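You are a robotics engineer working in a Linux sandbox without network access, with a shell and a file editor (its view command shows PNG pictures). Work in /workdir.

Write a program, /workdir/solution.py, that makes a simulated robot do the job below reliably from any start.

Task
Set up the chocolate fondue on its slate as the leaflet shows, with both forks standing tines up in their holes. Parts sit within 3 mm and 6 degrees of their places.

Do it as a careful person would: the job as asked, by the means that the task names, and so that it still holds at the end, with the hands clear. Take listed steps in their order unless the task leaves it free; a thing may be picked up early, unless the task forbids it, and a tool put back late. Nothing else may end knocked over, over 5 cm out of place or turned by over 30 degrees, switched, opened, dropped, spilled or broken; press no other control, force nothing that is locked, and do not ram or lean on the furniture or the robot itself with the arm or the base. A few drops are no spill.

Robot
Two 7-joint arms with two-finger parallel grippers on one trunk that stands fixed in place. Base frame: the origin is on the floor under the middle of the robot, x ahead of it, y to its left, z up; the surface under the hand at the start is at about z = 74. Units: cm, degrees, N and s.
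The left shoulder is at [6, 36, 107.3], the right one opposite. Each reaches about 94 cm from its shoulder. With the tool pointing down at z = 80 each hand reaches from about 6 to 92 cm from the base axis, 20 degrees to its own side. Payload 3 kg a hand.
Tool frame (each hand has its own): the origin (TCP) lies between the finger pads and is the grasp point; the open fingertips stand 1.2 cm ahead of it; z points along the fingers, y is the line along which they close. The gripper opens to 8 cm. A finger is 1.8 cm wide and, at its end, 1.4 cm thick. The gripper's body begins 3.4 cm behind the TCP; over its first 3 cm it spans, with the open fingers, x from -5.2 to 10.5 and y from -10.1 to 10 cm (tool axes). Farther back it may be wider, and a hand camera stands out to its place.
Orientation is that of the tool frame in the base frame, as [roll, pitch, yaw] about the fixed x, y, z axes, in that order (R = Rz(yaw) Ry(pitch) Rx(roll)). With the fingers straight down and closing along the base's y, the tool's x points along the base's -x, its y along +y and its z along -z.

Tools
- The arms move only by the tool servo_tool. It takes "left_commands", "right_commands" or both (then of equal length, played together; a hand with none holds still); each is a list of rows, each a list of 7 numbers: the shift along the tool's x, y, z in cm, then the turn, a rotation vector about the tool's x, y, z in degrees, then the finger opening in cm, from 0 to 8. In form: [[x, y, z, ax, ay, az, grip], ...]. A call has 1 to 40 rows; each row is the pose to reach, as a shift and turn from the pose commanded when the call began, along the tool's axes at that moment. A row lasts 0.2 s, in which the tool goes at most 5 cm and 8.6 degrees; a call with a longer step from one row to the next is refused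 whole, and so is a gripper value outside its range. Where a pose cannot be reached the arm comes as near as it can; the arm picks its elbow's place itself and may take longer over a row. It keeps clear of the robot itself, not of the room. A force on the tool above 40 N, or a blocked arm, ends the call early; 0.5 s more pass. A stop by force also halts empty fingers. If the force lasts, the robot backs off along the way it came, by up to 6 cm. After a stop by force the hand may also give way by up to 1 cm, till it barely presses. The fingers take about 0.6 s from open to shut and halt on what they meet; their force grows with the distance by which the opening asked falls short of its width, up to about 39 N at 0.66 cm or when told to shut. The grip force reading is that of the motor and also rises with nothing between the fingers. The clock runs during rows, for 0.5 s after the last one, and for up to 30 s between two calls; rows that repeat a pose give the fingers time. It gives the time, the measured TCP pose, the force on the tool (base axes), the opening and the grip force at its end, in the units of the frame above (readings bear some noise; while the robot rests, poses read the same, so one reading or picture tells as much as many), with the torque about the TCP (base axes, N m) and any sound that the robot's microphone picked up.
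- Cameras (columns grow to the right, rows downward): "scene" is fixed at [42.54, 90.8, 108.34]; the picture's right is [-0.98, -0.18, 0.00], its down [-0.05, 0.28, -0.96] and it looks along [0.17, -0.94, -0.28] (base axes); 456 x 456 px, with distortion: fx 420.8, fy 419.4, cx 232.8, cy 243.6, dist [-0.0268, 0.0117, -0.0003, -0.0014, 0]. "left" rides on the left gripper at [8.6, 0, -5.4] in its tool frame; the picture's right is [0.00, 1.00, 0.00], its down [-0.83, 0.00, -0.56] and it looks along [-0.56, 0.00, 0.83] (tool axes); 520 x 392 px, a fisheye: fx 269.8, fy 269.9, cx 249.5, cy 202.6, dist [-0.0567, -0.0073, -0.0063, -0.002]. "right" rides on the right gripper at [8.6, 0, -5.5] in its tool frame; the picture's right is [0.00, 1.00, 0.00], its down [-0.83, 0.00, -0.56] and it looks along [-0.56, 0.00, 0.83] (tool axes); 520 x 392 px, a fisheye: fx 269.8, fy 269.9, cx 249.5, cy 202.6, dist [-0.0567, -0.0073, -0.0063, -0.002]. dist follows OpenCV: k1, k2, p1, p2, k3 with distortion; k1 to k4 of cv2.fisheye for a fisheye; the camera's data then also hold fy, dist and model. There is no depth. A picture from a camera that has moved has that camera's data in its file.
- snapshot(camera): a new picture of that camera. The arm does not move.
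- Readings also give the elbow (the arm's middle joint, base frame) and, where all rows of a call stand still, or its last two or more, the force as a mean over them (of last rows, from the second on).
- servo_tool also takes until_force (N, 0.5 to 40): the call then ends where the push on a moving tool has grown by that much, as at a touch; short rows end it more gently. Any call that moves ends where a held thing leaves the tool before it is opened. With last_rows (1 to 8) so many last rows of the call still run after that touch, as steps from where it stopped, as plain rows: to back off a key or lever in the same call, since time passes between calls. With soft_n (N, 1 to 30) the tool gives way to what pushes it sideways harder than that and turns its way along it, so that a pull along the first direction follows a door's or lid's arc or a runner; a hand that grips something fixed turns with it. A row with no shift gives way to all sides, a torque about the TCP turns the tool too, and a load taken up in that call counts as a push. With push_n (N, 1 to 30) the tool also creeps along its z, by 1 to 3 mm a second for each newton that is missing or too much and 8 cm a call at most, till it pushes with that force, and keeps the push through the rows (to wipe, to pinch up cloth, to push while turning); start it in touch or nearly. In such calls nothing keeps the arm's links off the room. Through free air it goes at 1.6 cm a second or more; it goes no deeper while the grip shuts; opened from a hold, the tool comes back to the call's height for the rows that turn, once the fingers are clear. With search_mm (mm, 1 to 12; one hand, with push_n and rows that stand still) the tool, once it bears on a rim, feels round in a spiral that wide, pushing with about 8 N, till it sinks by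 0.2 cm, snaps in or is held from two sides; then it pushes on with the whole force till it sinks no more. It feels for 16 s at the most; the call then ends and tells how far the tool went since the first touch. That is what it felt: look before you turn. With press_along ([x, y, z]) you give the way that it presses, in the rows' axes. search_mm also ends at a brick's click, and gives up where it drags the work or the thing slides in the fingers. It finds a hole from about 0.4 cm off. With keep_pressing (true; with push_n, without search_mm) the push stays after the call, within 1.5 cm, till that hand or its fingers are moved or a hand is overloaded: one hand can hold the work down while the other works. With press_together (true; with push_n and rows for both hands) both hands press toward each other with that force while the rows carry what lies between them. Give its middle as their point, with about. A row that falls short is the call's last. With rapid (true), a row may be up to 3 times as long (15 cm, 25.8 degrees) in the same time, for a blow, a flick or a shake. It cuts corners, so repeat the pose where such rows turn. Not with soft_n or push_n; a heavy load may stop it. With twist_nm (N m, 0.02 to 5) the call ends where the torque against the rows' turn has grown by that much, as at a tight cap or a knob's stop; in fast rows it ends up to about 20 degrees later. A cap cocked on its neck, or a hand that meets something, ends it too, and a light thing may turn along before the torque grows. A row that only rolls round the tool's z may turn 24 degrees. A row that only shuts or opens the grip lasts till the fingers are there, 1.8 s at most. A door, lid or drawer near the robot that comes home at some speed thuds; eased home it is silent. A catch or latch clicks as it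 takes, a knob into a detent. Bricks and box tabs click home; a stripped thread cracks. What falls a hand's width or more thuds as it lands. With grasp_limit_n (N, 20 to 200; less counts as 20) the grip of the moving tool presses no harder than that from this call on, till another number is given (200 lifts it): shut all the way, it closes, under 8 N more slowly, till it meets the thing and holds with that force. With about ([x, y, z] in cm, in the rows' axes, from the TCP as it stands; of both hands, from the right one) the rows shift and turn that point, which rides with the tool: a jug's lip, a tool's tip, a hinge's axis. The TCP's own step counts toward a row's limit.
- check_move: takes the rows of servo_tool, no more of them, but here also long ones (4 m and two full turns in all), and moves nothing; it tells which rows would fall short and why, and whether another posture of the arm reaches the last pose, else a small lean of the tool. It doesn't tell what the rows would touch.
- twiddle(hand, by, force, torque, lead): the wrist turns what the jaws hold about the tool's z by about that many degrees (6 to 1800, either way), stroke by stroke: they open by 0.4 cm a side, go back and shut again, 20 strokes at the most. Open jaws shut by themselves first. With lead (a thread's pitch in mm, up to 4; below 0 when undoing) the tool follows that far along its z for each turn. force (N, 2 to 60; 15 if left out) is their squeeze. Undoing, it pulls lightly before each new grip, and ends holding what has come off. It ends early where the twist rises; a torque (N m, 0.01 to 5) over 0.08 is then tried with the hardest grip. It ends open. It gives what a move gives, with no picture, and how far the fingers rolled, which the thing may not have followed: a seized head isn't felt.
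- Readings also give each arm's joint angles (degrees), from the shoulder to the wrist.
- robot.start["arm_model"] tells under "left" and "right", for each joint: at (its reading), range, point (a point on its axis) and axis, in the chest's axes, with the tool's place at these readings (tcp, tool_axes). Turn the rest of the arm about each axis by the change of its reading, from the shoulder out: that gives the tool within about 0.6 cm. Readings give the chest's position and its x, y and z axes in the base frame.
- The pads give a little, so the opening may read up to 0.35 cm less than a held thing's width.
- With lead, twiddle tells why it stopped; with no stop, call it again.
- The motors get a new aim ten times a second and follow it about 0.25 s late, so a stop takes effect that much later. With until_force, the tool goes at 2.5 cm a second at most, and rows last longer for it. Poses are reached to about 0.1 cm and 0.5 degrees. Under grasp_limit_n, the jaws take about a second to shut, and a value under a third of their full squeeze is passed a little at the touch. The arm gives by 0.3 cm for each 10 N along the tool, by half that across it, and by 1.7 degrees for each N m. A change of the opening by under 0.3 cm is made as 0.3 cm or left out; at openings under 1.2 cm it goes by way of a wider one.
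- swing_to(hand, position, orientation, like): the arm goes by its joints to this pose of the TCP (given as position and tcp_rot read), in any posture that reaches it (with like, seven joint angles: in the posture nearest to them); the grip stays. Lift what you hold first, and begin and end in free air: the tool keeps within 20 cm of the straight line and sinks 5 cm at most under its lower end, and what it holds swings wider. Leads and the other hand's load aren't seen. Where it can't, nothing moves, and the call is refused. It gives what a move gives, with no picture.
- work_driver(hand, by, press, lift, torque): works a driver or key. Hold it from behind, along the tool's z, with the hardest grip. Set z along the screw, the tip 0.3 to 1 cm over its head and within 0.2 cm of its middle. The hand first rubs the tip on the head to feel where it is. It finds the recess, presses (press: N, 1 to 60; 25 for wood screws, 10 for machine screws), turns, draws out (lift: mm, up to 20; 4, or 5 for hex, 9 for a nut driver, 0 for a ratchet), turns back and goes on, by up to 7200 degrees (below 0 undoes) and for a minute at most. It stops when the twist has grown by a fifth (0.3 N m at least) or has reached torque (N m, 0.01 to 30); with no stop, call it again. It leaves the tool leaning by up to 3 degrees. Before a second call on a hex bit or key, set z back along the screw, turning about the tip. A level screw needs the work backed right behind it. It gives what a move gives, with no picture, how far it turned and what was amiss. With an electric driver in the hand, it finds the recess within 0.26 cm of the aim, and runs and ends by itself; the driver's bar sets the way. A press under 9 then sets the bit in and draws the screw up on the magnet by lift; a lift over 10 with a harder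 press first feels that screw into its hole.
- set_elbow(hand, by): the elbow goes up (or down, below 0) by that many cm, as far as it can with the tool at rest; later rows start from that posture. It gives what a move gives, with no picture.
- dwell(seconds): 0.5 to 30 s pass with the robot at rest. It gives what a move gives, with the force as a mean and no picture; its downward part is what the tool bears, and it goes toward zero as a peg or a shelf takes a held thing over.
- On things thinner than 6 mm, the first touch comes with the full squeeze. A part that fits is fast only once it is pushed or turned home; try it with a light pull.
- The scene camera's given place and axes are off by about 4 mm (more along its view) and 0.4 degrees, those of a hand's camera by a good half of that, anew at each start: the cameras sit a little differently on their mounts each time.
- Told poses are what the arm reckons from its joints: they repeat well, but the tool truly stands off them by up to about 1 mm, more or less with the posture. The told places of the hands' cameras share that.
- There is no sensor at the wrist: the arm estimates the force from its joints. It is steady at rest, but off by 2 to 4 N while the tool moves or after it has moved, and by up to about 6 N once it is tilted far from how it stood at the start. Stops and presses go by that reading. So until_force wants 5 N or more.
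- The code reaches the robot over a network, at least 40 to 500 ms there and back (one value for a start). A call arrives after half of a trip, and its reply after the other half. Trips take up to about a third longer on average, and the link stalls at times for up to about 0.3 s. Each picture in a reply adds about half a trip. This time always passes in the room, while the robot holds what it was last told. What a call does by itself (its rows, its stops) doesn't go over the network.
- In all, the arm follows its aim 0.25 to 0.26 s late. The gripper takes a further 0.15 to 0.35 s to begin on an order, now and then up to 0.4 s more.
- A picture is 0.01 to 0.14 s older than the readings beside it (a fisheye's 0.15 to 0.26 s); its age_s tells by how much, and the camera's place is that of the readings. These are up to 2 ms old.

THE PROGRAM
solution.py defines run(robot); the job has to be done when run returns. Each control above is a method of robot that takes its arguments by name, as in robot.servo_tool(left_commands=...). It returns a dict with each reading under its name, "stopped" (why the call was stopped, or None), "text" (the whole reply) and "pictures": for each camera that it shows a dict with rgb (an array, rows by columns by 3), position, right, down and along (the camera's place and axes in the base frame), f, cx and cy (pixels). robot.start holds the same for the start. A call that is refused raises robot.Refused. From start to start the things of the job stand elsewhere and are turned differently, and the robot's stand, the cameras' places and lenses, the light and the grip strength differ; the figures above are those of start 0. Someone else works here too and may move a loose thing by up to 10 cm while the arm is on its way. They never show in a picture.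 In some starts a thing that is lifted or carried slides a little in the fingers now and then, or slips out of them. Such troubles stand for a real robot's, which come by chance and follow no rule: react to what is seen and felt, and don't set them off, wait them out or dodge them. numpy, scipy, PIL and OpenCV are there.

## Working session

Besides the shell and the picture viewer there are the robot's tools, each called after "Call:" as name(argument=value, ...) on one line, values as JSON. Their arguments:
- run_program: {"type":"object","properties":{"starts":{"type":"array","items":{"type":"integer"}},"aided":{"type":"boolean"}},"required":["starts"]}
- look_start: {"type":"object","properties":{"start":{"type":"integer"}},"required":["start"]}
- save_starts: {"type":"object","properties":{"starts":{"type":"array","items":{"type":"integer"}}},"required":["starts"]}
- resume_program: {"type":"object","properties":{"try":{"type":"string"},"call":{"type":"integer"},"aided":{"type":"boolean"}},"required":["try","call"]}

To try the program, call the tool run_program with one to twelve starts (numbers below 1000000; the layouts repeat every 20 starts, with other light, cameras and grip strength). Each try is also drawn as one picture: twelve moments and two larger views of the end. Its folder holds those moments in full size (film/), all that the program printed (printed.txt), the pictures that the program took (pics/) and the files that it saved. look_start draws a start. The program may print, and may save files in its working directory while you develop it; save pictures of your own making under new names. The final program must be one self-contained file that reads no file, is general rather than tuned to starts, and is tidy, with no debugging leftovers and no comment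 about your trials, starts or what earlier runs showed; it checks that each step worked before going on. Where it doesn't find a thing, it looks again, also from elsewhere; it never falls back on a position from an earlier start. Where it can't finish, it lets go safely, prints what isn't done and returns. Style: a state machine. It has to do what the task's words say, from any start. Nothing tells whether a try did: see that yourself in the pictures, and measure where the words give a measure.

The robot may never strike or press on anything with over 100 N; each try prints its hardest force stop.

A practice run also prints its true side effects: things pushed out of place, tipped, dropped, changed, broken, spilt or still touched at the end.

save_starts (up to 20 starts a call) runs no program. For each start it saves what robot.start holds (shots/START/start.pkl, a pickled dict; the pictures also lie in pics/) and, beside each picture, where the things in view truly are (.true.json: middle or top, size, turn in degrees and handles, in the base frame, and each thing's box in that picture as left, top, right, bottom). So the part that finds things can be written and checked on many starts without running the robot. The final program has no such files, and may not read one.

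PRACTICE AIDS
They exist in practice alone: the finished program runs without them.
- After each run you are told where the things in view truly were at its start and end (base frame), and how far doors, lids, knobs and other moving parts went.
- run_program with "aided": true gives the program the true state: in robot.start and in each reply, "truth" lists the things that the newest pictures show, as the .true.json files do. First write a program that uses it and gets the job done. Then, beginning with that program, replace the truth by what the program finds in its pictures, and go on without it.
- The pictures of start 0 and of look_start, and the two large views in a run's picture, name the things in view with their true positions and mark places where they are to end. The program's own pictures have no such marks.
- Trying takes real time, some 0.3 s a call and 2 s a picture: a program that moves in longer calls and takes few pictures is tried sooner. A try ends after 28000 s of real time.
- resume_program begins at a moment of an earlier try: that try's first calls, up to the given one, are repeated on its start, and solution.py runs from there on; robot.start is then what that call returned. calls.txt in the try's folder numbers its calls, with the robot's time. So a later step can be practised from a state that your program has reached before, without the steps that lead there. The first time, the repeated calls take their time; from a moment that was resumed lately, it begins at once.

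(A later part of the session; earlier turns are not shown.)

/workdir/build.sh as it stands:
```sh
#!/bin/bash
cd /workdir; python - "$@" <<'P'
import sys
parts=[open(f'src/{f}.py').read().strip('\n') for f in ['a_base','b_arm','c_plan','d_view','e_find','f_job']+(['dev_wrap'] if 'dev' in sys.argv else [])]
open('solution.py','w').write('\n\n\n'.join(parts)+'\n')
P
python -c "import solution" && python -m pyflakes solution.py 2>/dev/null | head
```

```bash
cd /workdir && cat src/e_find.py
```

```text
# ---------------------------------------------------------------------------------------------- finding

CELL = 0.25
MAP_X, MAP_Y = np.meshgrid(np.arange(30, 104, CELL), np.arange(-62, 54, CELL), indexing="ij")


def ramp(values, low, high):
    return np.clip((values - low) / (high - low), 0, 1)


def disc(cells):
    return cv2.getStructuringElement(cv2.MORPH_ELLIPSE, (cells, cells))


def ridges(values):
    """How far values stand above their surroundings on both sides, in strips no wider than a rod."""
    return cv2.morphologyEx(cv2.blur(values, (2, 2)), cv2.MORPH_TOPHAT, disc(9))


class TableMap:
    """A picture laid out on the table as seen from above, its colours taken relative to the table's.

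    It can be limited to an area, less what known things cover there.
    """

    def __init__(self, view, area=True, known=()):
        self.view, self.area, self.known = view, True, ()
        self.layers = {}
        self.table = np.zeros(3)
        *colours, shown = self.layer(0.0)
        work_area = shown & (np.abs(MAP_X - 63) < 17) & (np.abs(MAP_Y) < 28)
        self.table = np.array([np.median(c[work_area]) for c in colours])
        self.area, self.known, self.layers = area, known, {}

    def layer(self, height):
        """Warmth (red against blue), redness (red against green), light, and which cells the picture shows."""
        if height not in self.layers:
            points = np.dstack([MAP_X, MAP_Y, np.full(MAP_X.shape, TABLE + height)])
            red, green, blue = np.moveaxis(np.log(self.view.sample(self.view.project(points)) + 4), 2, 0)
            colours = np.array([red - blue, red - green, (red + green + blue) / 3]) - self.table[:, None, None]
            shown = self.view.shows(points.reshape(-1, 3)).reshape(MAP_X.shape) & self.area
            shown[shown] = ~hidden(points[shown], self.view.eye, self.known, 0.15)
            self.layers[height] = (*colours, shown)
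        return self.layers[height]

    def evidence(self, kind, height):
        """How much each cell's colour is that of the kind of thing, from 0 to 1."""
        warmth, redness, light, shown = self.layer(height)
        grey = ramp(-warmth, 0.12, 0.28)
        if kind == "slate":
            value = grey * ramp(-light, -0.7, -0.5)
        elif kind == "holder":
            value = ramp(warmth, 0.12, 0.27) * ramp(-redness, -0.5, -0.35)
        elif kind == "ring":
            value = np.maximum(grey * ramp(-light, -0.6, -0.3), ramp(-light, 0.7, 1.1) * ramp(-warmth, -0.1, 0.05))
        elif kind == "pot":
            value = ramp(redness, 0.25, 0.5)
        elif kind == "candle":
            value = ramp(-warmth, 0.02, 0.18) * ramp(light - cv2.blur(light, (33, 33)), 0.15, 0.5)
        elif kind == "leg":
            value = np.tanh(2 * ridges(-light - 1.5 * warmth))
        elif kind == "peg":
            value = np.tanh(2 * ridges(light))
        else:
            value = np.tanh(4 * ridges(warmth))
        return np.ma.masked_array(value, ~shown)


def seeds(maps, kind, heights, shape, yaws, count):
    """Likely places and turns of a thing that covers the shape (a function of x and y) at the heights in all maps."""
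    layers = np.ma.stack([table_map.evidence(kind, height) for table_map in maps for height in heights])
    evidence = layers.mean(axis=0).filled(0).astype(np.float32)
    x, y = np.meshgrid(*[np.arange(-14.5, 14.6, CELL)] * 2, indexing="ij")
    scores = []
    for yaw in yaws:
        c, s = np.cos(np.radians(yaw)), np.sin(np.radians(yaw))
        inside = shape(c * x + s * y, c * y - s * x).astype(np.uint8)
        border = cv2.dilate(inside, disc(11)) - inside
        kernel = (inside / inside.sum() - 0.7 * border / border.sum()).astype(np.float32)
        scores.append(cv2.filter2D(evidence, -1, kernel, borderType=cv2.BORDER_CONSTANT))
    best, best_yaw = np.max(scores, axis=0), np.argmax(scores, axis=0)
    for _ in range(count):
        cell = np.unravel_index(best.argmax(), best.shape)
        if best[cell] < 0.2:
            return
        yield upright((MAP_X[cell], MAP_Y[cell]), TABLE, yaws[best_yaw[cell]]), best[cell]
        best[np.hypot(MAP_X - MAP_X[cell], MAP_Y - MAP_Y[cell]) < 4] = 0


def block(half):
    return lambda x, y: (np.abs(x) < half[0]) & (np.abs(y) < half[1])


def band(inner, outer):
    return lambda x, y: (np.hypot(x, y) >= inner) & (np.hypot(x, y) < outer)


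def pot_shape(x, y):
    return band(POT_RADIUS - 0.5, POT_RADIUS + 0.1)(x, y) | block((0.9, 2.5))(x, y + 7.6)


# For each kind: height and shape of its top, the turns to match its colours at, further turns to fit its outline at.
PATTERNS = {
    "slate": (SLATE_HEIGHT, block(SLATE_HALF), range(0, 180, 6), (0, 180)),
    "holder": (HOLDER_HEIGHT, block(HOLDER_HALF), range(0, 180, 6), (0, 180)),
    "ring": (RING_HEIGHT, band(RING_INNER, RING_OUTER), (0,), (0,)),
    "pot": (POT_HEIGHT - 0.4, pot_shape, range(0, 360, 8), (0,)),
    "candle": (CANDLE_HEIGHT, band(0, CANDLE_RADIUS), (0,), (0,)),
}
ROUND = ("candle", "ring", "pot")
MARKS = {"ring": ("holes", 120), "pot": ("handle", 360)}


def find(table_map, pieces, others):
    """The best fit, and its merit, of a thing (the first of the pieces) that stands on the table."""
    kind = pieces[0][0]
    height, shape, yaws, turns = PATTERNS[kind]
    offsets = level_offsets(0.6, 0.3, 0) if kind in ("ring", "candle") else level_offsets(1.2, 0.3, 6)
    best, best_merit = None, 0.0
    for seed, colour in seeds([table_map], kind, [height], shape, yaws, 3):
        if colour + 1 < best_merit:
            break
        for angle in turns:
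            found = fit([table_map.view], pieces, seed @ upright((0, 0), 0, angle), ON_TABLE, others, offsets)
            if found.holds(0.4, 25) and colour + found.support > best_merit:
                best, best_merit = found, colour + found.support
    if best:
        best.pose = best_turn([table_map.view], kind, best.pose, others)
    return best, best_merit


def best_turn(views, kind, pose, others):
    """The pose of the ring or the pot under the turn at which its holes or its handle match best, if they are seen."""
    if kind not in MARKS:
        return pose
    mark, period = MARKS[kind]
    fits = {angle: fit(views, [(mark, np.eye(4))], pose @ upright((0, 0), 0, angle), (0.04, 0.04, 0, 0, 0, 2), others)
            for angle in range(-period // 2, period // 2, 3)}
    turned = fits[max(fits, key=lambda angle: fits[angle].support * min(fits[angle].seen / 20, 1) + 0.15 * (angle == 0))]
    return fit(views, [(kind, np.eye(4))], turned.pose, ON_TABLE, others).pose if turned.holds(0.4) else pose


RODS = {"leg": LEG_LENGTH / 2, "fork": FORK_HANDLE / 2}
FLOORS = np.array([0.0, SLATE_HEIGHT, HOLDER_HEIGHT])
VOXEL, FIRST_VOXEL = np.array([CELL, CELL, 0.4]), np.array([MAP_X[0, 0], MAP_Y[0, 0], TABLE])
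LYING_HEIGHT = {"leg": 0.96 * LEG_RADIUS, "fork": FORK_RADIUS}
ROD_TURNS = np.array([turn((0, 0, yaw)) @ turn((0, -tilt, 0)) for tilt in range(0, 91, 9)
                      for yaw in np.linspace(0, 360, 1 + int(40 * np.sin(np.radians(tilt))), endpoint=False)])
ALONG_ROD = offset_grid((0.3, 0.15), (0.3, 0.15), (1.2, 0.2), (4, 4), (4, 4), None)
LEANING = offset_grid((0.9, 0.3), (0.9, 0.3), (0.4, 0.4), (16, 4), (16, 4), None)


def borne(points, things, gap):
    """Which points lie within the gap above the table or one of the things."""
    feet = points.reshape(-1, 3) - UP * np.reshape(gap, (-1, 1))
    return ((feet[:, 2] < TABLE) | occupied(feet, things, 0.15)).reshape(points.shape[:-1])


def agreement(maps, kind):
    """For each voxel above the table that no known thing fills, how far the maps agree on the kind's colour there."""
    volume = []
    for height in VOXEL[2] * np.arange(26):
        layers = np.ma.stack([table_map.evidence(kind, height) for table_map in maps])
        volume.append(np.where(layers.count(axis=0) > 1, (layers.min(axis=0) + layers.mean(axis=0)).filled(0) / 2, 0))
    volume = np.dstack(volume)
    volume[volume > 0] *= ~occupied(FIRST_VOXEL + np.argwhere(volume > 0) * VOXEL, maps[0].known, 0.5)
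    return volume


def rod_seeds(maps, kind, count):
    """Poses of the middle of a rod, its x axis upward, along straight runs of its colour that the maps agree on.

    A run has to rest on something. Level and upright runs are favoured; a leg is also sought by its bright pegs.
    """
    volume = agreement(maps, kind)
    cells = np.array([(*np.unravel_index(n, MAP_X.shape), level) for level in range(1, 18)
                      for n in np.argsort(-volume[..., level], axis=None)[:1500:2]])
    middles = FIRST_VOXEL + cells * VOXEL

    def along(values, steps):
        runs = np.array(steps)[:, None] * ROD_TURNS[:, None, :, 2] / VOXEL
        return np.array([map_coordinates(values, (cells[:, None] + run).T, order=0).mean(axis=0) for run in runs])

    rankings = [along(volume, np.linspace(-2.7, 2.7, 10)) + 0.08 * np.isin(ROD_TURNS[:, 2, 2:].round(3), (0, 1))]
    if kind == "leg":
        pegs = agreement(maps, "peg")
        upper, lower = along(pegs, [3.45]), along(pegs, [-3.45])
        rankings.append(rankings[0] + 0.3 * (upper + lower) + np.minimum(upper, lower))
    for scores in rankings:
        turns = ROD_TURNS[scores.argmax(axis=0)]
        axes = middles[:, None] + np.linspace(-3.6, 3.6, 9)[:, None] * turns[:, None, :, 2]
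        best = scores.max(axis=0) * borne(axes, maps[0].known, 1.1).any(axis=1)
        for _ in range(count):
            n = best.argmax()
            yield frame(middles[n], turns[n])
            best[np.linalg.norm(middles - middles[n], axis=1) < 1.3] = 0


def landings(maps, kind):
    """Rough guesses at how a part has come to rest; those of a rod are of its middle."""
    if kind in RODS:
        for seed in rod_seeds(maps, kind, 12):
            yield seed
            if lies(seed):
                yield seed @ frame(rotation=turn((180, 0, 0)))
    else:
        height, shape, yaws, _ = PATTERNS[kind]
        for floor in (*FLOORS, SLATE_HEIGHT / 2):
            yield from (shifted(seed, UP * floor) for seed, _ in seeds(maps, kind, [floor + height], shape, yaws, 2))


def surroundings(spot, radius, obstacles):
    """The cells of the map that lie near the spot and clear of the obstacles."""
    gaps = KDTree(obstacles[:, :2]).query(np.dstack([MAP_X, MAP_Y]))[0]
    return (np.hypot(MAP_X - spot[0, 3], MAP_Y - spot[1, 3]) < radius) & (gaps > 1.5)


def rested(kind, pose):
    """The pose set level on the table, the slate or the holder, if it is nearly so."""
    floors, level = TABLE + FLOORS, turn((0, 0, yaw_of(pose)))
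    middle = frame(UP * RODS.get(kind, 0) * lies(pose))
    if kind in RODS and lies(pose):
        axis = unit(pose[:3, 2] * (1, 1, 0))
        floors, level = floors + LYING_HEIGHT[kind], np.c_[UP, np.cross(axis, UP), axis]
    x, y, z = (pose @ middle)[:3, 3]
    floor = min(floors, key=lambda floor: abs(floor - z))
    if abs(floor - z) < 0.2 and level[:, 2] @ pose[:3, 2] > np.cos(np.radians(4)):
        return frame((x, y, floor), level) @ inverse(middle)
    return pose


def can_rest(kind, pose, others):
    """Whether a part at the pose is borne by something, and not within another thing."""
    hull = body(kind, pose)
    core = carry(pose, np.outer(RODS.get(kind, 0) + np.array([1.2, 2.0]), UP))
    crossed = kind in RODS and occupied(hull[:, :3], [other for other in others if other[0] in RODS], 0.25).any()
    return borne(hull[:, :3], others, hull[:, 3] + 0.5).any() and not crossed and not occupied(core, others, 0.3).any()


def locate(views, kind, spot, area, seats, others):
    """The best fit of a part that has fallen or been moved from the spot. It may sit in a seat, stand, lean or lie."""
    maps = [TableMap(view, area, others) for view in views]
    middle = frame(UP * RODS.get(kind, 0))
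    pieces = [(kind, inverse(middle))]
    spread, offsets = ((0.3, 0.3, 0.3, 4, 4, 0), ALONG_ROD) if kind in RODS else ((0.3, 0.3, 0.2, 3, 3, 5), LEANING)

    def merit(found):
        if not found.holds(0.5, 60) or not can_rest(kind, found.pose @ inverse(middle), others):
            return 0.0
        value = found.support - 0.006 * apart(found.pose @ inverse(middle), spot)
        if kind == "fork":
            value += 0.3 * fit(views, [("stem", inverse(middle))], found.pose, (0.05, 0.05, 0, 0, 0, 0)).support
        return value

    fits = [fit(views, pieces, seat @ middle, spread, others) for seat in seats]
    fits += [fit(views, pieces, guess, spread, others, offsets) for guess in landings(maps, kind)]
    fits += [fit(views, pieces, found.pose, spread, others, offsets) for found in sorted(fits, key=lambda f: -f.support)[:3]]
    best = max(fits, key=merit)
    if not merit(best):
        return Fit(spot)
    return replace(best, pose=best_turn(views, kind, best.pose @ inverse(middle), others))


def cabinet(table_map, slate):
    """Obstacles for the tall cabinet that stands well in on the wooden sideboard to the table's left, as balls."""
    warmth, _, _, shown = table_map.layer(0.0)
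    wooden = ((warmth > 0.25) & shown)[np.abs(MAP_X[:, 0] - 58) < 10].mean(axis=0) > 0.8
    edges = MAP_Y[0][wooden & (MAP_Y[0] > slate[1, 3] + 12)]
    if not len(edges):
        return np.zeros((0, 4))
    x, y, steps = 69.5, edges[0] + 12.5, np.arange(0, 30, 2.5)
    walls = [(x + step, y) for step in steps] + [(x, y + step) for step in steps[1:]]
    return np.array([(*point, z, 1.5) for point in walls for z in TABLE + np.arange(1, 60, 2.5)])


def clutter(table_map, things):
    """Obstacles for whatever else stands behind and to the right of the kit, as balls.

    Wooden things are taken as tall. Pale ones, such as the leaflets, are taken to lean back from their foot.
    """
    warmth, _, light, shown = table_map.layer(0.0)
    warmth = cv2.blur(warmth, (3, 3))
    points = np.c_[MAP_X.ravel(), MAP_Y.ravel(), np.full(MAP_X.size, TABLE)]
    known = hidden(points, table_map.view.eye, things, 1.0).reshape(MAP_X.shape)
    slate = next(pose for kind, pose in things if kind == "slate")
    free = shown & ~known & (MAP_X > 55)

    def patches(mask):
        mask = cv2.morphologyEx((mask & free).astype(np.uint8), cv2.MORPH_OPEN, np.ones((5, 5), np.uint8))
        filled = np.zeros_like(mask)
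        for contour in cv2.findContours(mask, cv2.RETR_EXTERNAL, cv2.CHAIN_APPROX_SIMPLE)[0]:
            if cv2.contourArea(contour) * CELL ** 2 > 25:
                cv2.drawContours(filled, [contour], -1, 1, -1)
        return filled

    pale = patches((warmth < -0.12) & (light > -0.5) & (MAP_X > slate[0, 3]))
    behind = np.maximum.accumulate(pale, axis=0)
    heights = np.minimum(2.05 * CELL * np.cumsum(behind, axis=0) + 0.5 * behind, 27)
    heights = np.maximum(heights, 15.5 * patches((warmth > 0.2) & (MAP_Y < slate[1, 3] - 15)))
    x, y, heights = (a[::6, ::6].ravel() for a in (MAP_X, MAP_Y, heights))
    return np.c_[x, y, TABLE + heights - 0.5, np.full(len(x), 0.5)][heights > 0]
```

```bash
cd /workdir && sed -n 1,330p src/f_job.py
```

```text
# ---------------------------------------------------------------------------------------------- the job

RING_SEAT = SLATE_HEIGHT + LEG_LENGTH - 2 * PEG_LENGTH


@dataclass(eq=False)
class Thing:
    """A thing and its pose, kept relative to what it rides on: the holder, the slate, an arm or nothing."""
    kind: str
    base: object = None
    offset: np.ndarray = None
    seat: object = None
    done: bool = False
    lost: bool = False

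    @property
    def known(self):
        return not self.lost and getattr(self.base, "known", True)

    @property
    def pose(self):
        return self.base.pose @ self.offset if self.base else self.offset

    def put(self, pose, base=None):
        self.base, self.offset = base, inverse(base.pose) @ pose if base else pose
        self.seat, self.done, self.lost = None, False, False


@dataclass(eq=False)
class Seat:
    """A place for a kind of part on the slate or in the holder, and how deep the part sinks in there."""
    name: str
    kind: str
    base: Thing
    offset: np.ndarray
    sink: float

    @property
    def pose(self):
        return self.base.pose @ self.offset


def leaflet(slate):
    """The seats on the slate, in the order of the leaflet's steps."""
    return [Seat("candle", "candle", slate, upright(WARMER, SLATE_HEIGHT - RECESS_DEPTH), RECESS_DEPTH),
            *[Seat(f"leg {n}", "leg", slate, upright(hole, SLATE_HEIGHT - PEG_LENGTH), PEG_LENGTH)
              for n, hole in enumerate(LEG_HOLES, 1)],
            Seat("ring", "ring", slate, upright(WARMER, RING_SEAT), PEG_LENGTH),
            Seat("pot", "pot", slate, upright(WARMER, RING_SEAT + RING_HEIGHT - POT_FOOT), POT_FOOT),
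            *[Seat(f"fork {n}", "fork", slate, upright(hole, SLATE_HEIGHT - FORK_SINK), FORK_SINK)
              for n, hole in enumerate(FORK_HOLES, 1)]]


def slots(holder):
    return [Seat("slot", kind, holder, upright(hole, HOLDER_HEIGHT - sink), sink)
            for kind, holes, sink in (("leg", LEG_SLOTS, PEG_LENGTH), ("fork", FORK_SLOTS, FORK_SINK)) for hole in holes]


class Reach(Enum):
    """How well it is known how far a part reaches below the fingers."""
    AS_GRASPED = auto()
    DOUBTFUL = auto()
    FELT = auto()


class State(Enum):
    LOOK_AROUND = auto()
    CALIBRATE = auto()
    CHOOSE = auto()
    SIGHT = auto()
    APPROACH = auto()
    GRASP = auto()
    LIFT = auto()
    CARRY = auto()
    ALIGN = auto()
    FEEL = auto()
    INSERT = auto()
    RELEASE = auto()
    CHECK = auto()
    INSPECT = auto()
    RECOVER = auto()
    SEARCH = auto()
    PUT_BACK = auto()
    GIVE_UP = auto()
    PARK = auto()
    END = auto()


MOST_ATTEMPTS = 10
MOST_VISITS = {State.LOOK_AROUND: 4, State.ALIGN: 14, State.RECOVER: 5, State.SEARCH: 4}
LOOKOUTS = [("left", (50, 20, 110), 0), ("right", (50, -16, 110), 0), ("left", (66, 14, 108), 0),
            ("right", (66, -14, 108), 0), ("left", (54, 22, 104), -50), ("right", (48, 0, 104), 50)]
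MERIT = {"slate": 1.1, "holder": 1.3, "ring": 1.0, "pot": 0.8, "candle": 1.35}
HOVER = {"candle": 2.8, "leg": 4.5, "ring": 2.4, "pot": 3.4, "fork": 4.6}
LONGEST_SLIDE = {"candle": 0.9, "leg": 2.8, "ring": 0.8, "pot": 1.9, "fork": 3.0}
PERIOD = {"candle": 1, "leg": 1, "ring": 120, "pot": 360, "fork": 180}
END_OVER_END = frame(UP * LEG_LENGTH, turn((180, 0, 0)))
WIDE = ("ring", "pot")
NEARBY, NEARBY_UNTURNED = level_offsets(0.9, 0.15, 4.5), level_offsets(0.9, 0.15, 0)
SWINGS = offset_grid(None, None, None, None, (8, 0.4), None)
NUDGES = [(0, 0), (0, 0), (0.1, 0), (-0.1, 0), (0, 0.1), (0, -0.1), (0, 0), (0.18, 0), (-0.18, 0)]

# Spreads expected in x, y, z and the turns about them.
IN_HAND = {"candle": (0.06, 0.05, 0.03, 1.0, 1.0, 0), "leg": (0.08, 0.08, 0.03, 0.5, 0.4, 0),
           "ring": (0.1, 0.07, 0.1, 1.5, 1.0, 2.0), "pot": (0.1, 0.07, 0.12, 1.5, 0.7, 3.0),
           "fork": (0.08, 0.1, 0.03, 0.7, 0.4, 0)}
HELD_SIDEWAYS = (0.2, 0.08, 0.1, 0.7, 2.5, 0)
AS_SEEN = (0.5, 0.5, 0.05, 0.1, 0.1, 3.0)
AS_PUT = (0.2, 0.2, 0.2, 2.0, 2.0, 3.0)


class Job:
    """The state machine. Each state is the method of its name, and returns the next state."""

    def __init__(self, robot):
        self.arms = {hand: Arm(robot, hand) for hand in SIDE}
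        self.things = [Thing(kind, lost=True) for kind in ("slate", "holder", "pot", "ring", "candle")]
        self.slate, self.holder = self.things[:2]
        self.steps, self.slots = leaflet(self.slate), slots(self.holder)
        self.things += [Thing(slot.kind, self.holder, slot.offset, slot) for slot in self.slots]
        self.clutter = np.zeros((0, 4))
        self.arm = self.arms["left"]
        self.part = self.plan = self.source = self.hold = None
        self.reach, self.slid, self.misses = Reach.AS_GRASPED, 0.0, 0
        self.visits, self.attempts, self.shunned = Counter(), Counter(), []
        self.trouble = ""

    def run(self):
        state = State.LOOK_AROUND
        while state is not State.END:
            self.visits[state] += 1
            if self.visits[state] > MOST_VISITS.get(state, np.inf):
                state = State.PUT_BACK if self.holding and not self.visits[State.PUT_BACK] else State.GIVE_UP
                continue
            try:
                state = getattr(self, state.name.lower())()
            except Setback as setback:
                self.trouble = str(setback)
                self.shun_plan()
                state = {State.GIVE_UP: State.PARK, State.PARK: State.END}.get(state, State.RECOVER)
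        names = ", ".join(step.name for step in self.undone)
        print(f"Not done: {names} ({self.trouble})." if names else "The fondue is set up.")

    # ------------------------------------------------------------------------------------------ what is where

    @property
    def undone(self):
        return [step for step in self.steps if not any(thing.done and thing.seat is step for thing in self.things)]

    @property
    def holding(self):
        return self.part is not None and self.part.base is self.arm

    @property
    def by_tines(self):
        return self.part.kind == "fork" and not self.plan.grasp.sideways

    @property
    def gripped(self):
        """Whether the shut fingers have something between them."""
        return self.arm.width > 0.08

    @property
    def goal(self):
        """The pose that the part is to get."""
        return self.plan.seat.pose @ upright((0, 0), 0, self.plan.spin)

    def shun_plan(self):
        if self.plan and not any(plan is self.plan for plan in self.shunned):
            self.shunned.append(self.plan)

    def lose(self, thing):
        thing.lost, thing.done = True, False
        self.trouble = f"the {thing.kind} isn't where it was"
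        return State.RECOVER

    def placed(self, *but):
        """Kind and pose of the things whose place is known."""
        return [(thing.kind, thing.pose) for thing in self.things if thing.known and thing not in but]

    def obstacles(self, *but):
        return np.vstack([self.clutter, *[body(*thing) for thing in self.placed(*but)]])

    def free_seats(self, part):
        taken = [thing.seat for thing in self.things if thing is not part]
        return [seat for seat in self.steps + self.slots if seat.kind == part.kind and seat not in taken]

    def book(self, part, pose, turn_known):
        """Notes where a part was seen: loose, in a seat, or in its seat as the leaflet wants it."""
        part.put(rested(part.kind, pose))
        for seat in self.free_seats(part):
            offset = inverse(seat.pose) @ pose
            centred = apart(seat.pose, pose) < 0.24 and -0.9 < offset[2, 3] < 0.25 and tilt_of(offset) < 3.5
            square = abs(wrap(yaw_of(offset), PERIOD[part.kind])) < 4
            if centred and (square or part.kind in RODS):
                part.put(seat.pose @ upright((0, 0), 0, yaw_of(offset)), seat.base)
                part.seat, part.done = seat, seat in self.steps and square and turn_known

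    def group(self, thing):
        """The outline pieces of a thing and of the rods that stand in it, and the other things, which may hide them."""
        rods = [rod for rod in self.things if rod.base is thing and rod.kind in RODS and not rod.lost]
        return [(thing.kind, np.eye(4))] + [(rod.kind, rod.offset) for rod in rods], self.placed(thing, *rods)

    def relocate(self, view, thing):
        """Measures a thing anew, near its last place or else anywhere on the table. Tells whether it was seen."""
        pieces, others = self.group(thing)
        level = upright(thing.pose[:2, 3], thing.pose[2, 3])
        resting = inverse(level) @ thing.pose
        offsets = NEARBY_UNTURNED if thing.kind in ROUND else NEARBY
        found = fit([view], [(kind, resting @ offset) for kind, offset in pieces], level, ON_TABLE, others, offsets)
        if found.holds(0.35 if lies(thing.pose) else 0.5, 20):
            thing.put(best_turn([view], thing.kind, found.pose @ resting, others))
            return True
        if thing.kind in MERIT:
            found, merit = find(TableMap(view), pieces, others)
            if merit > MERIT[thing.kind]:
                thing.put(found.pose)
                return True
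        return False

    def measure_base(self, views):
        """Fits the slate or holder that the seat is on near its last place, and notes that if the fit is good."""
        base = self.plan.seat.base
        pieces, others = self.group(base)
        found = fit(views, pieces, base.pose, AS_SEEN, others)
        if not found.holds(0.7, 40):
            found = max(found, fit(views, pieces, base.pose, AS_SEEN, others, NEARBY), key=lambda f: f.support)
        if found.holds(0.5, 40):
            base.put(upright(found.pose[:2, 3], TABLE, yaw_of(found.pose)))
        return found

    def measure_hold(self, view):
        """Measures how the part sits in the fingers, where it may have slid down or swung."""
        if not self.gripped:
            raise Setback(f"the {self.part.kind} has slipped out")
        kind, others, tool = self.part.kind, self.placed(self.part), inverse(self.hold)
        spread = np.multiply(HELD_SIDEWAYS if self.plan.grasp.sideways else IN_HAND[kind], 3 if self.misses else 1)
        pivot = upright(tool[:2, 3] if kind in WIDE else (0, 0), tool[2, 3], tool_angles(tool)[0])
        pieces, guess = [(kind, inverse(pivot))], self.arm.pose @ self.hold @ pivot
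        found = fit([view], pieces, guess, spread, others)
        if self.misses or not found.holds(0.6):
            found = max(found, fit([view], pieces, guess, spread, others, SWINGS), key=lambda f: f.support)
        if self.reach is not Reach.FELT or not found.holds(0.4):
            slides = [frame(-UP * drop) for drop in np.arange(-0.5, max(LONGEST_SLIDE[kind] - self.slid, 0), 0.05)]
            slid = fit([view], pieces, guess, spread + (0, 0, 0.3, 0, 0, 0), others, np.array(slides))
            drop = -(inverse(guess) @ slid.pose)[2, 3]
            if slid.holds(max(found.support + 0.1, 0.45)) and abs(drop) > 0.2:
                found, self.reach, self.slid = slid, Reach.DOUBTFUL, self.slid + drop
                self.hold = inverse(self.arm.pose) @ found.pose @ inverse(pivot)
        if found.holds(0.4):
            self.part.put(found.pose @ inverse(pivot), self.arm)
        elif self.reach is Reach.AS_GRASPED:
            self.reach = Reach.DOUBTFUL

    # ------------------------------------------------------------------------------------------ getting about

    def travel(self, arm, target):
        """Takes a hand to the target on a way that is clear of all known things. With a part it comes down gently."""
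        loaded = self.holding and arm is self.arm
        if loaded:
            load = body(self.part.kind, self.part.offset)
            way, pace = route(arm.hand, arm.aim, target, arm.width, self.obstacles(self.part), load), 0.7
        else:
            way, pace = route(arm.hand, arm.aim, target, max(arm.opening, arm.width), self.obstacles()), 1.0
        if way is None:
            raise Setback("no clear way")
        sinks = loaded and len(way) > 1 and way[-2][2, 3] > target[2, 3] + 1
        if way:
            arm.move(*way[:len(way) - sinks], step=4.0 * pace, angle_step=8.0 * pace)
        if sinks:
            arm.descend(target)

    def withdraw(self, arm):
        if apart(arm.aim, rest(arm.hand)) > 1:
            self.travel(arm, rest(arm.hand))

    def take_turn(self, hand):
        """Gets the other arm out of the way of the one that is to work."""
        self.arm = self.arms[other(hand)]
        self.withdraw(self.arm)
        self.arm = self.arms[hand]

    def first_free(self, poses):
        """The first of the tool poses that the working arm can take with room to spare, or None."""
        obstacles = self.obstacles()
        return next((pose for pose in poses
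                     if burden(self.arm.hand, pose, self.arm.opening, obstacles, least=2.0, ample=2.1) < 3), None)

    def look_from(self, hand, position, yaw):
        self.take_turn(hand)
        self.travel(self.arm, tool_pose(position, yaw))
        return self.arm.look()

    def look_round(self, spot):
        """Pictures of a spot on the table under three turns of the wrist."""
        toward, views = unit((shoulder(self.arm.hand) - spot[:3, 3]) * (1, 1, 0)), []
        for yaw in np.array([-70, 0, 70]) - 25 * SIDE[self.arm.hand]:
            pose = self.first_free(tool_pose((*(spot[:3, 3] + back * toward)[:2], TABLE + rise), yaw)
                                   for back in (4, 8, 12, 16, 20) for rise in (21, 25))
            if pose is not None:
                self.travel(self.arm, pose)
                views.append(self.arm.look())
        return views

    def above_seat(self, gap):
        """The tool pose that holds the part upright at the gap above the mouth of its seat."""
        return shifted(self.goal, UP * (self.plan.seat.sink + gap)) @ inverse(self.part.offset)

    # ------------------------------------------------------------------------------------------ states: getting ready

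    def look_around(self):
        """Finds all that stands on the table, from further lookouts for as long as something is missing."""
        merits, maps = {thing: 0.0 for thing in self.things if thing.lost and thing.kind in MERIT}, []
        for lookout in LOOKOUTS:
            maps.append(TableMap(self.look_from(*lookout)))
            for thing in merits:
                found, merit = find(maps[-1], self.group(thing)[0], [])
                if merit > max(merits[thing], MERIT[thing.kind]):
                    merits[thing] = merit
                    thing.put(found.pose)
            missing = [thing.kind for thing in merits if thing.lost]
            if len(maps) >= 2 and not missing:
                break
        if missing:
            self.trouble = "not found: " + ", ".join(missing)
            return State.GIVE_UP
        if not len(self.clutter):
            self.clutter = np.vstack([cabinet(maps[0], self.slate.pose), *[clutter(m, self.placed()) for m in maps[:2]]])
        return State.CALIBRATE
```

```bash
cd /workdir && sed -n 330,600p src/f_job.py
```

```text
    def calibrate(self):
        """Finds how each hand's camera sits on its mount."""
        for hand in ("right", "left"):
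            if self.arms[hand].mount is None:
                self.take_turn(hand)
                result = calibrate(self.look_round(self.slate.pose), self.slate.pose, self.placed(self.slate))
                if result is None:
                    return self.lose(self.slate)
                self.arm.mount, self.slate.offset = result
        return State.CHOOSE

    def options(self, part):
        """Ways to deal with a part: (cost, plan, part, its offset). A fallen rod may be stood up in any free seat."""
        hand_costs = {hand: 0.0 if arm is self.arm else 0.7 for hand, arm in self.arms.items()}
        seats = [part.seat] if part.seat in self.steps else self.free_seats(part)
        ends = [np.eye(4), END_OVER_END] if part.kind == "leg" and lies(part.pose) else [np.eye(4)]
        for seat, (flips, end) in product(seats if lies(part.pose) else seats[:1], enumerate(ends)):
            plan = best_plan(part.kind, part.pose @ end, seat, self.obstacles(part), hand_costs, self.shunned)
            if plan:
                cost = plan.cost + 2 * flips + 4 * (seat in self.slots) + 10 * (part.seat is not None)
                yield cost, plan, part, part.offset @ end

    def choose(self):
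        """Picks the leaflet's next step, and the part, hand and grasp for it."""
        if self.slate.lost or self.holder.lost or any(arm.mount is None for arm in self.arms.values()):
            return State.LOOK_AROUND
        if any(thing.lost for thing in self.things):
            return State.SEARCH
        step = next(iter(self.undone), None)
        self.attempts[step] += 1
        if self.attempts[step] > MOST_ATTEMPTS:
            return State.GIVE_UP
        if step is None:
            return State.INSPECT
        if self.attempts[step] == 1:
            self.shunned.clear()
        options = [option for part in self.things if part.kind == step.kind and not part.done
                   for option in self.options(part)]
        if not options:
            self.trouble = f"no hand can get at the {step.kind}"
            return State.GIVE_UP
        _, self.plan, self.part, self.part.offset = min(options, key=lambda option: option[0])
        self.visits.clear()
        self.take_turn(self.plan.hand)
        self.arm.opening = self.plan.grasp.jaws
        tricky = step.kind in WIDE or self.attempts[step] > 2 or self.plan.grasp.sideways
        return State.SIGHT if tricky and apart(self.part.pose, self.goal) > 1 else State.APPROACH

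    def sight(self):
        """Measures the seat from above beforehand, where the part in the hand will hide much of its surroundings."""
        pose = self.goal @ self.plan.grasp.pose
        above = self.first_free(shifted(pose, UP * rise) for rise in (4, 7, 10))
        self.travel(self.arm, shifted(pose, UP * 4) if above is None else above)
        if not self.measure_base([self.arm.look()]).holds(0.5, 40):
            return self.lose(self.plan.seat.base)
        return State.APPROACH

    # ------------------------------------------------------------------------------------------ states: one part

    def approach(self):
        """Comes down onto the part in stages and looks at it at each, since it may be moved meanwhile."""
        arm, anchor, grasp = self.arm, self.part.base or self.part, self.plan.grasp.pose
        pick, hover = self.part.pose @ grasp, HOVER[self.part.kind]
        high = self.first_free(at_height(pick, z) for z in np.arange(CRUISE, pick[2, 3] + hover + 3, -3))
        rises = [hover, 0.0] if high is None else [high[2, 3] - pick[2, 3], hover, 0.0]
        self.travel(arm, shifted(pick, UP * rises[0]))
        for rise in rises:
            if rise < rises[0]:
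                arm.descend(shifted(pick, UP * rise))
            if not self.relocate(arm.look(), anchor):
                return self.lose(anchor)
            distance, angle = gap_between(pick, self.part.pose @ grasp)
            if distance > (1.5 if rise else 0.4) or angle > 10:
                self.trouble = f"the {anchor.kind} has moved"
                return State.RECOVER
            pick = self.part.pose @ grasp
        return State.GRASP

    def grasp(self):
        arm, part = self.arm, self.part
        arm.settle(part.pose @ self.plan.grasp.pose)
        arm.grip(0.0, grasp_limit_n=20 if part.kind == "candle" else 200)
        if abs(arm.width - self.plan.grasp.width) > min(0.6 * self.plan.grasp.width, 0.3):
            if self.by_tines and self.gripped:
                part.offset = part.offset @ upright((0, 0), 0, 60)
            else:
                self.lose(part)
            raise Setback(f"the fingers missed the {part.kind}")
        self.source = replace(part)
        in_hand = inverse(arm.pose) @ part.pose
        self.hold = shifted(in_hand, (0, -(in_hand @ self.plan.grasp.pose)[1, 3], 0))
        part.put(arm.pose @ self.hold, arm)
        self.reach = Reach.DOUBTFUL if self.plan.grasp.sideways else Reach.AS_GRASPED
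        self.slid, self.misses = 0.0, 0
        return State.LIFT

    def lift(self):
        self.arm.move(shifted(self.arm.aim, UP * 2.6), step=1.0)
        self.measure_hold(self.arm.look())
        return State.CARRY

    def carry(self):
        self.travel(self.arm, self.above_seat(2.2))
        return State.ALIGN

    def align(self):
        """Measures the part in the fingers and the seat's base in the same picture, and lines the two up."""
        base, wide = self.plan.seat.base, self.part.kind in WIDE
        for _ in range(3):
            view, sighted, goal = self.arm.look(), base.offset, self.goal
            self.measure_hold(view)
            if not self.measure_base([view]).holds(0.3 if wide else 0.5, 40):
                self.relocate(view, base)
                raise Setback(f"the {base.kind} isn't where it was")
            if wide and not self.misses and apart(goal, self.goal) < 0.4:
                base.offset = sighted
            if self.reach is Reach.DOUBTFUL and self.part.kind in RODS:
                return State.FEEL
            distance, angle = gap_between(self.arm.pose, self.above_seat(0.6))
            if distance < 0.3 and angle < 1.5:
                break
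            self.arm.move(self.above_seat(0.6), step=0.6, angle_step=2.0)
        return State.INSERT

    def feel(self):
        """Finds how far a rod reaches below the fingers, by touching the flat top beside its hole."""
        arm, seat, obstacles = self.arm, self.plan.seat, self.obstacles(self.part)
        aside = max((shifted(self.above_seat(0.6), step) for step in circle(1.1, 0, 6)),
                    key=lambda pose: clearance(arm.hand, pose, arm.width, obstacles))
        arm.move(at_height(aside, max(arm.aim[2, 3], aside[2, 3])), step=0.6, angle_step=2.0)
        if not arm.lower(arm.aim[2, 3] - aside[2, 3] + 1.8 + max(self.slid, 0)):
            raise Setback(f"the {self.part.kind}'s end isn't felt")
        top = seat.pose[2, 3] + seat.sink
        self.slid += (arm.pose @ self.hold)[2, 3] - top
        self.hold = inverse(arm.pose) @ at_height(arm.pose @ self.hold, top)
        self.part.put(at_height(self.part.pose, top), arm)
        self.reach = Reach.FELT
        arm.move(shifted(arm.aim, UP * 0.6), self.above_seat(0.6), step=0.6, angle_step=2.0)
        return State.ALIGN

    def insert(self):
        """Lowers the part till it bears; a small one gets a second push to find its way in. Else it is lifted again."""
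        arm, part, sink = self.arm, self.part, self.plan.seat.sink
        heading = turn((0, 0, tool_angles(arm.aim)[0]))
        target = shifted(self.above_seat(0.25), heading @ (*NUDGES[self.misses % len(NUDGES)], 0))
        arm.move(target, step=0.3)
        arm.settle(target, part.offset)
        height = sink + 0.25
        for force in (6,) if part.kind in WIDE else (6, 12):
            arm.lower(height + 0.9 + (0 if part.kind in RODS else max(self.slid, 0)), force)
            if not self.gripped:
                raise Setback(f"the {part.kind} has slipped out")
            height = part.pose[2, 3] - self.goal[2, 3]
            if height < 0.5 * sink:
                part.put(self.goal)
                return State.RELEASE
        arm.move(shifted(arm.aim, UP * (sink + 0.3)), step=0.6)
        self.trouble = f"the {part.kind} doesn't go into its seat"
        self.reach, self.misses = Reach.DOUBTFUL, self.misses + 1
        return State.ALIGN

    def release(self):
        self.arm.grip(self.plan.grasp.jaws - 0.6)
        self.arm.move(shifted(self.arm.aim, UP * 4), step=1.5)
        return State.CHECK

    def check(self):
        """Sees whether the part that was let go sits in its seat; the pot, which has play there, from several sides."""
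        part, base = self.part, self.plan.seat.base
        views = self.look_round(part.pose) if part.kind == "pot" else []
        views = views or [self.arm.look()]
        offset = inverse(base.pose) @ part.pose
        self.measure_base(views)
        found = fit(views, [(part.kind, np.eye(4))], base.pose @ offset, AS_PUT, self.placed(part))
        if not found.holds(0.5):
            return self.lose(part)
        pose = best_turn(views, part.kind, found.pose, self.placed(part)) if part.kind == "pot" else found.pose
        self.book(part, pose, part.kind != "fork" or self.by_tines)
        if not part.done:
            self.trouble = f"the {part.kind} doesn't sit as it should"
        return State.CHOOSE

    # ------------------------------------------------------------------------------------------ states: ending, mending

    def inspect(self):
        """Looks the finished fondue over once more."""
        return State.PARK if self.audit(self.look_round(self.slate.pose)) else State.CHOOSE

    def audit(self, views):
        """Tells whether all seated parts that the pictures show are still there; the pot vouches for the ring."""
        for part in self.things:
            if part.seat and part.known and part.kind != "ring":
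                found = fit(views, [(part.kind, np.eye(4))], part.pose, AS_PUT, self.placed(part))
                if found.seen >= 60 and found.support < 0.3:
                    self.lose(part)
        return not any(thing.lost for thing in self.things)

    def recover(self):
        """Backs off upward: with the part if it is still held, else with open fingers."""
        arm = self.arm
        if self.holding:
            arm.grip(0.0)
            if self.gripped:
                arm.move(shifted(arm.aim, UP * 2))
                return State.CARRY
            self.part.put(self.part.pose)
            self.lose(self.part)
        if self.plan and arm.hand == self.plan.hand and arm.opening < self.plan.grasp.jaws - 0.7:
            arm.grip(self.plan.grasp.jaws)
        if arm.aim[2, 3] < CRUISE:
            arm.move(at_height(arm.aim, min(arm.aim[2, 3] + 8, CRUISE)), step=2.0)
        return State.CHOOSE

    def sweeps(self, spot):
        """Sets of pictures to seek a part in, each with how far from its last spot, and what fit is then good enough."""
        yield self.look_round(spot), 22, 0.65
        yield [self.look_from(*lookout) for lookout in LOOKOUTS[:4]], 60, 0.56
        for hand, base in (("left", self.slate), ("right", self.holder)):
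            self.take_turn(hand)
            yield self.look_round(base.pose), 60, 0.56

    def search(self):
        """Looks for a part that has fallen or been moved: round its last place first, then from elsewhere."""
        part = next(thing for thing in self.things if thing.lost)
        seats = [seat.pose for seat in self.free_seats(part)]
        best, taken = Fit(part.pose), []
        for views, radius, enough in self.sweeps(part.pose):
            if views:
                area = surroundings(part.pose, radius, self.clutter)
                best = max(best, locate(views, part.kind, part.pose, area, seats, self.placed()), key=lambda f: f.support)
            taken += views
            if best.support >= enough:
                break
        if not best.support:
            self.trouble = f"not found: {part.kind}"
            return State.GIVE_UP
        self.book(part, best.pose, part.kind != "fork")
        self.audit(taken)
        return State.CHOOSE

    def put_back(self):
        """Returns a part that can't be seated to where it was taken from, so that it can be taken in another way."""
        self.shun_plan()
        self.travel(self.arm, shifted(self.source.pose, UP * 2) @ inverse(self.part.offset))
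        self.arm.lower(2.6 + max(self.slid, 0))
        self.part.put(self.part.pose)
        return State.RELEASE

    def give_up(self):
        """Sets down what is still held."""
        if self.holding:
            self.arm.lower(body(self.part.kind, self.part.pose)[:, 2].min() - TABLE + 1)
            self.arm.grip(self.plan.grasp.jaws)
            self.part.put(self.part.pose)
        return State.PARK

    def park(self):
        self.withdraw(self.arm)
        self.withdraw(self.arms[other(self.arm.hand)])
        return State.END


def run(robot):
    Job(robot).run()
```

```bash
cd /workdir && ./build.sh dev && grep -n "^DROP" solution.py && cat an.py chk.py ov.py sub.py
```

```text
1858:DROP=dict(leg=.6); MISTURN=0; STOP_AT='ring'
import sys,glob,re
exec(open('dv.py').read())
def TT(e): t=e['truth']; return (t['things'] if isinstance(t,dict) else t) or []
H={'leg':3.9,'fork':8.1,'candle':.9,'ring':.5,'pot':2.85}
for d in sorted(sum([glob.glob(f'runs/{a}*') for a in sys.argv[1:]],[])):
    L=pickle.load(open(d+'/log.pkl','rb')); txt=open(d+'/dev.txt').read().split('\n')
    print('==',d,len(L),'pics; lowers',sum('lower' in l for l in txt))
    for i,l in enumerate(txt):
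        if any(w in l for w in('SETBACK','STOP','SOUND','Not done','TROUBLE','DROP','LOCATE','      truth','slid ')): print('   ',[x for x in txt[:i] if x[:1]!=' '][-1],'|',l.strip()[:110])
        if l.strip().startswith('lower'):
            v=[float(x) for x in re.findall(r'-?\d+\.\d*',l)]
            if abs(v[5])>.3 or 'False' in l: print('   ',[x for x in txt[:i] if x[:1]!=' '][-1],'|',l.strip())
    if not L[0]['truth']: continue
    last=None
    for k,e in enumerate(L):
        if e['tag'] in('lift','align','insert') :
            if e['tag']=='lift': hold=e['hold']; last=np.zeros(3)
            c=carry(e['pose']@hold,(0,-2.6 if e['kind']=='pot' else 0,H[e['kind']]))
            ts=[t for t in TT(e) if t['name'].endswith(e['kind'])]
            if not ts: continue
            t=min(ts,key=lambda t:np.linalg.norm(t['centre']-c)); dd=(t['centre']-c)@e['pose'][:3,:3]
            if np.linalg.norm(dd-last)>.25: print(f"    [{k}] {e['tag']} {e['kind']} true offset in tool",dd,'tilt',t['tilt'],'w',e['width']); last=dd
exec(open('dv.py').read())
import glob,sys
for d in sorted(sum([glob.glob(f'runs/{a}*') for a in sys.argv[1:]],[])):
    try: L=pickle.load(open(d+'/log.pkl','rb'))
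    except: continue
    out=''
    for e in L[::-1]:
        T=(e['truth']['things'] if isinstance(e['truth'],dict) else e['truth']) or []
        g=lambda n:[t for t in T if t['name'].endswith(n)]
        if g('slate') and g('pot'): break
    s=g('slate')[0]; S=upright(s['centre'],0,s['yaw']); p=g('pot')[0]
    c=carry(upright(p['centre'],0,p['yaw']),(0,2.6,0)); err=carry(inverse(S),c)[:2]-WARMER
    if p['centre'][2]>84: print(d[5:],'pot err',err,'yaw',wrap(p['yaw']-s['yaw']),'tilt',p['tilt'],'forks yaw',[wrap(f['yaw']-s['yaw'],180) for f in g('fork')],[f['tilt'] for f in g('fork')])
exec(open('dv.py').read()); exec(open('src/f_job.py').read())
import sys
ims=[]
for a in sys.argv[1:]:
    r,s,k,*m=a.split(':'); e=LD((int(r),int(s)))[int(k)]; v=V(e,I if e['mount'] is None else e['mount'])
    if m and m[0]=='raw':
        im=(255*(e['pic']['rgb']/255)**.6).astype(np.uint8)[::-1,::-1,::-1]; im=cv2.resize(im,(520,392)); im=np.vstack([im,np.zeros((128,520,3),np.uint8)]); cv2.putText(im,a+' '+e['tag'],(3,410),0,.5,(255,255,0),1); ims.append(im); continue
    P=e['world'][e['part']][1]; ims.append(overlay(v,[(e['kind'],I)],P,OT(e),520,a+' '+e['tag']))
sheet(ims,3)
def sub(p,*pairs):
    s=open(p).read()
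    for a,b in pairs:
        assert s.count(a)==1,(p,a,s.count(a)); s=s.replace(a,b)
    open(p,'w').write(s)
```

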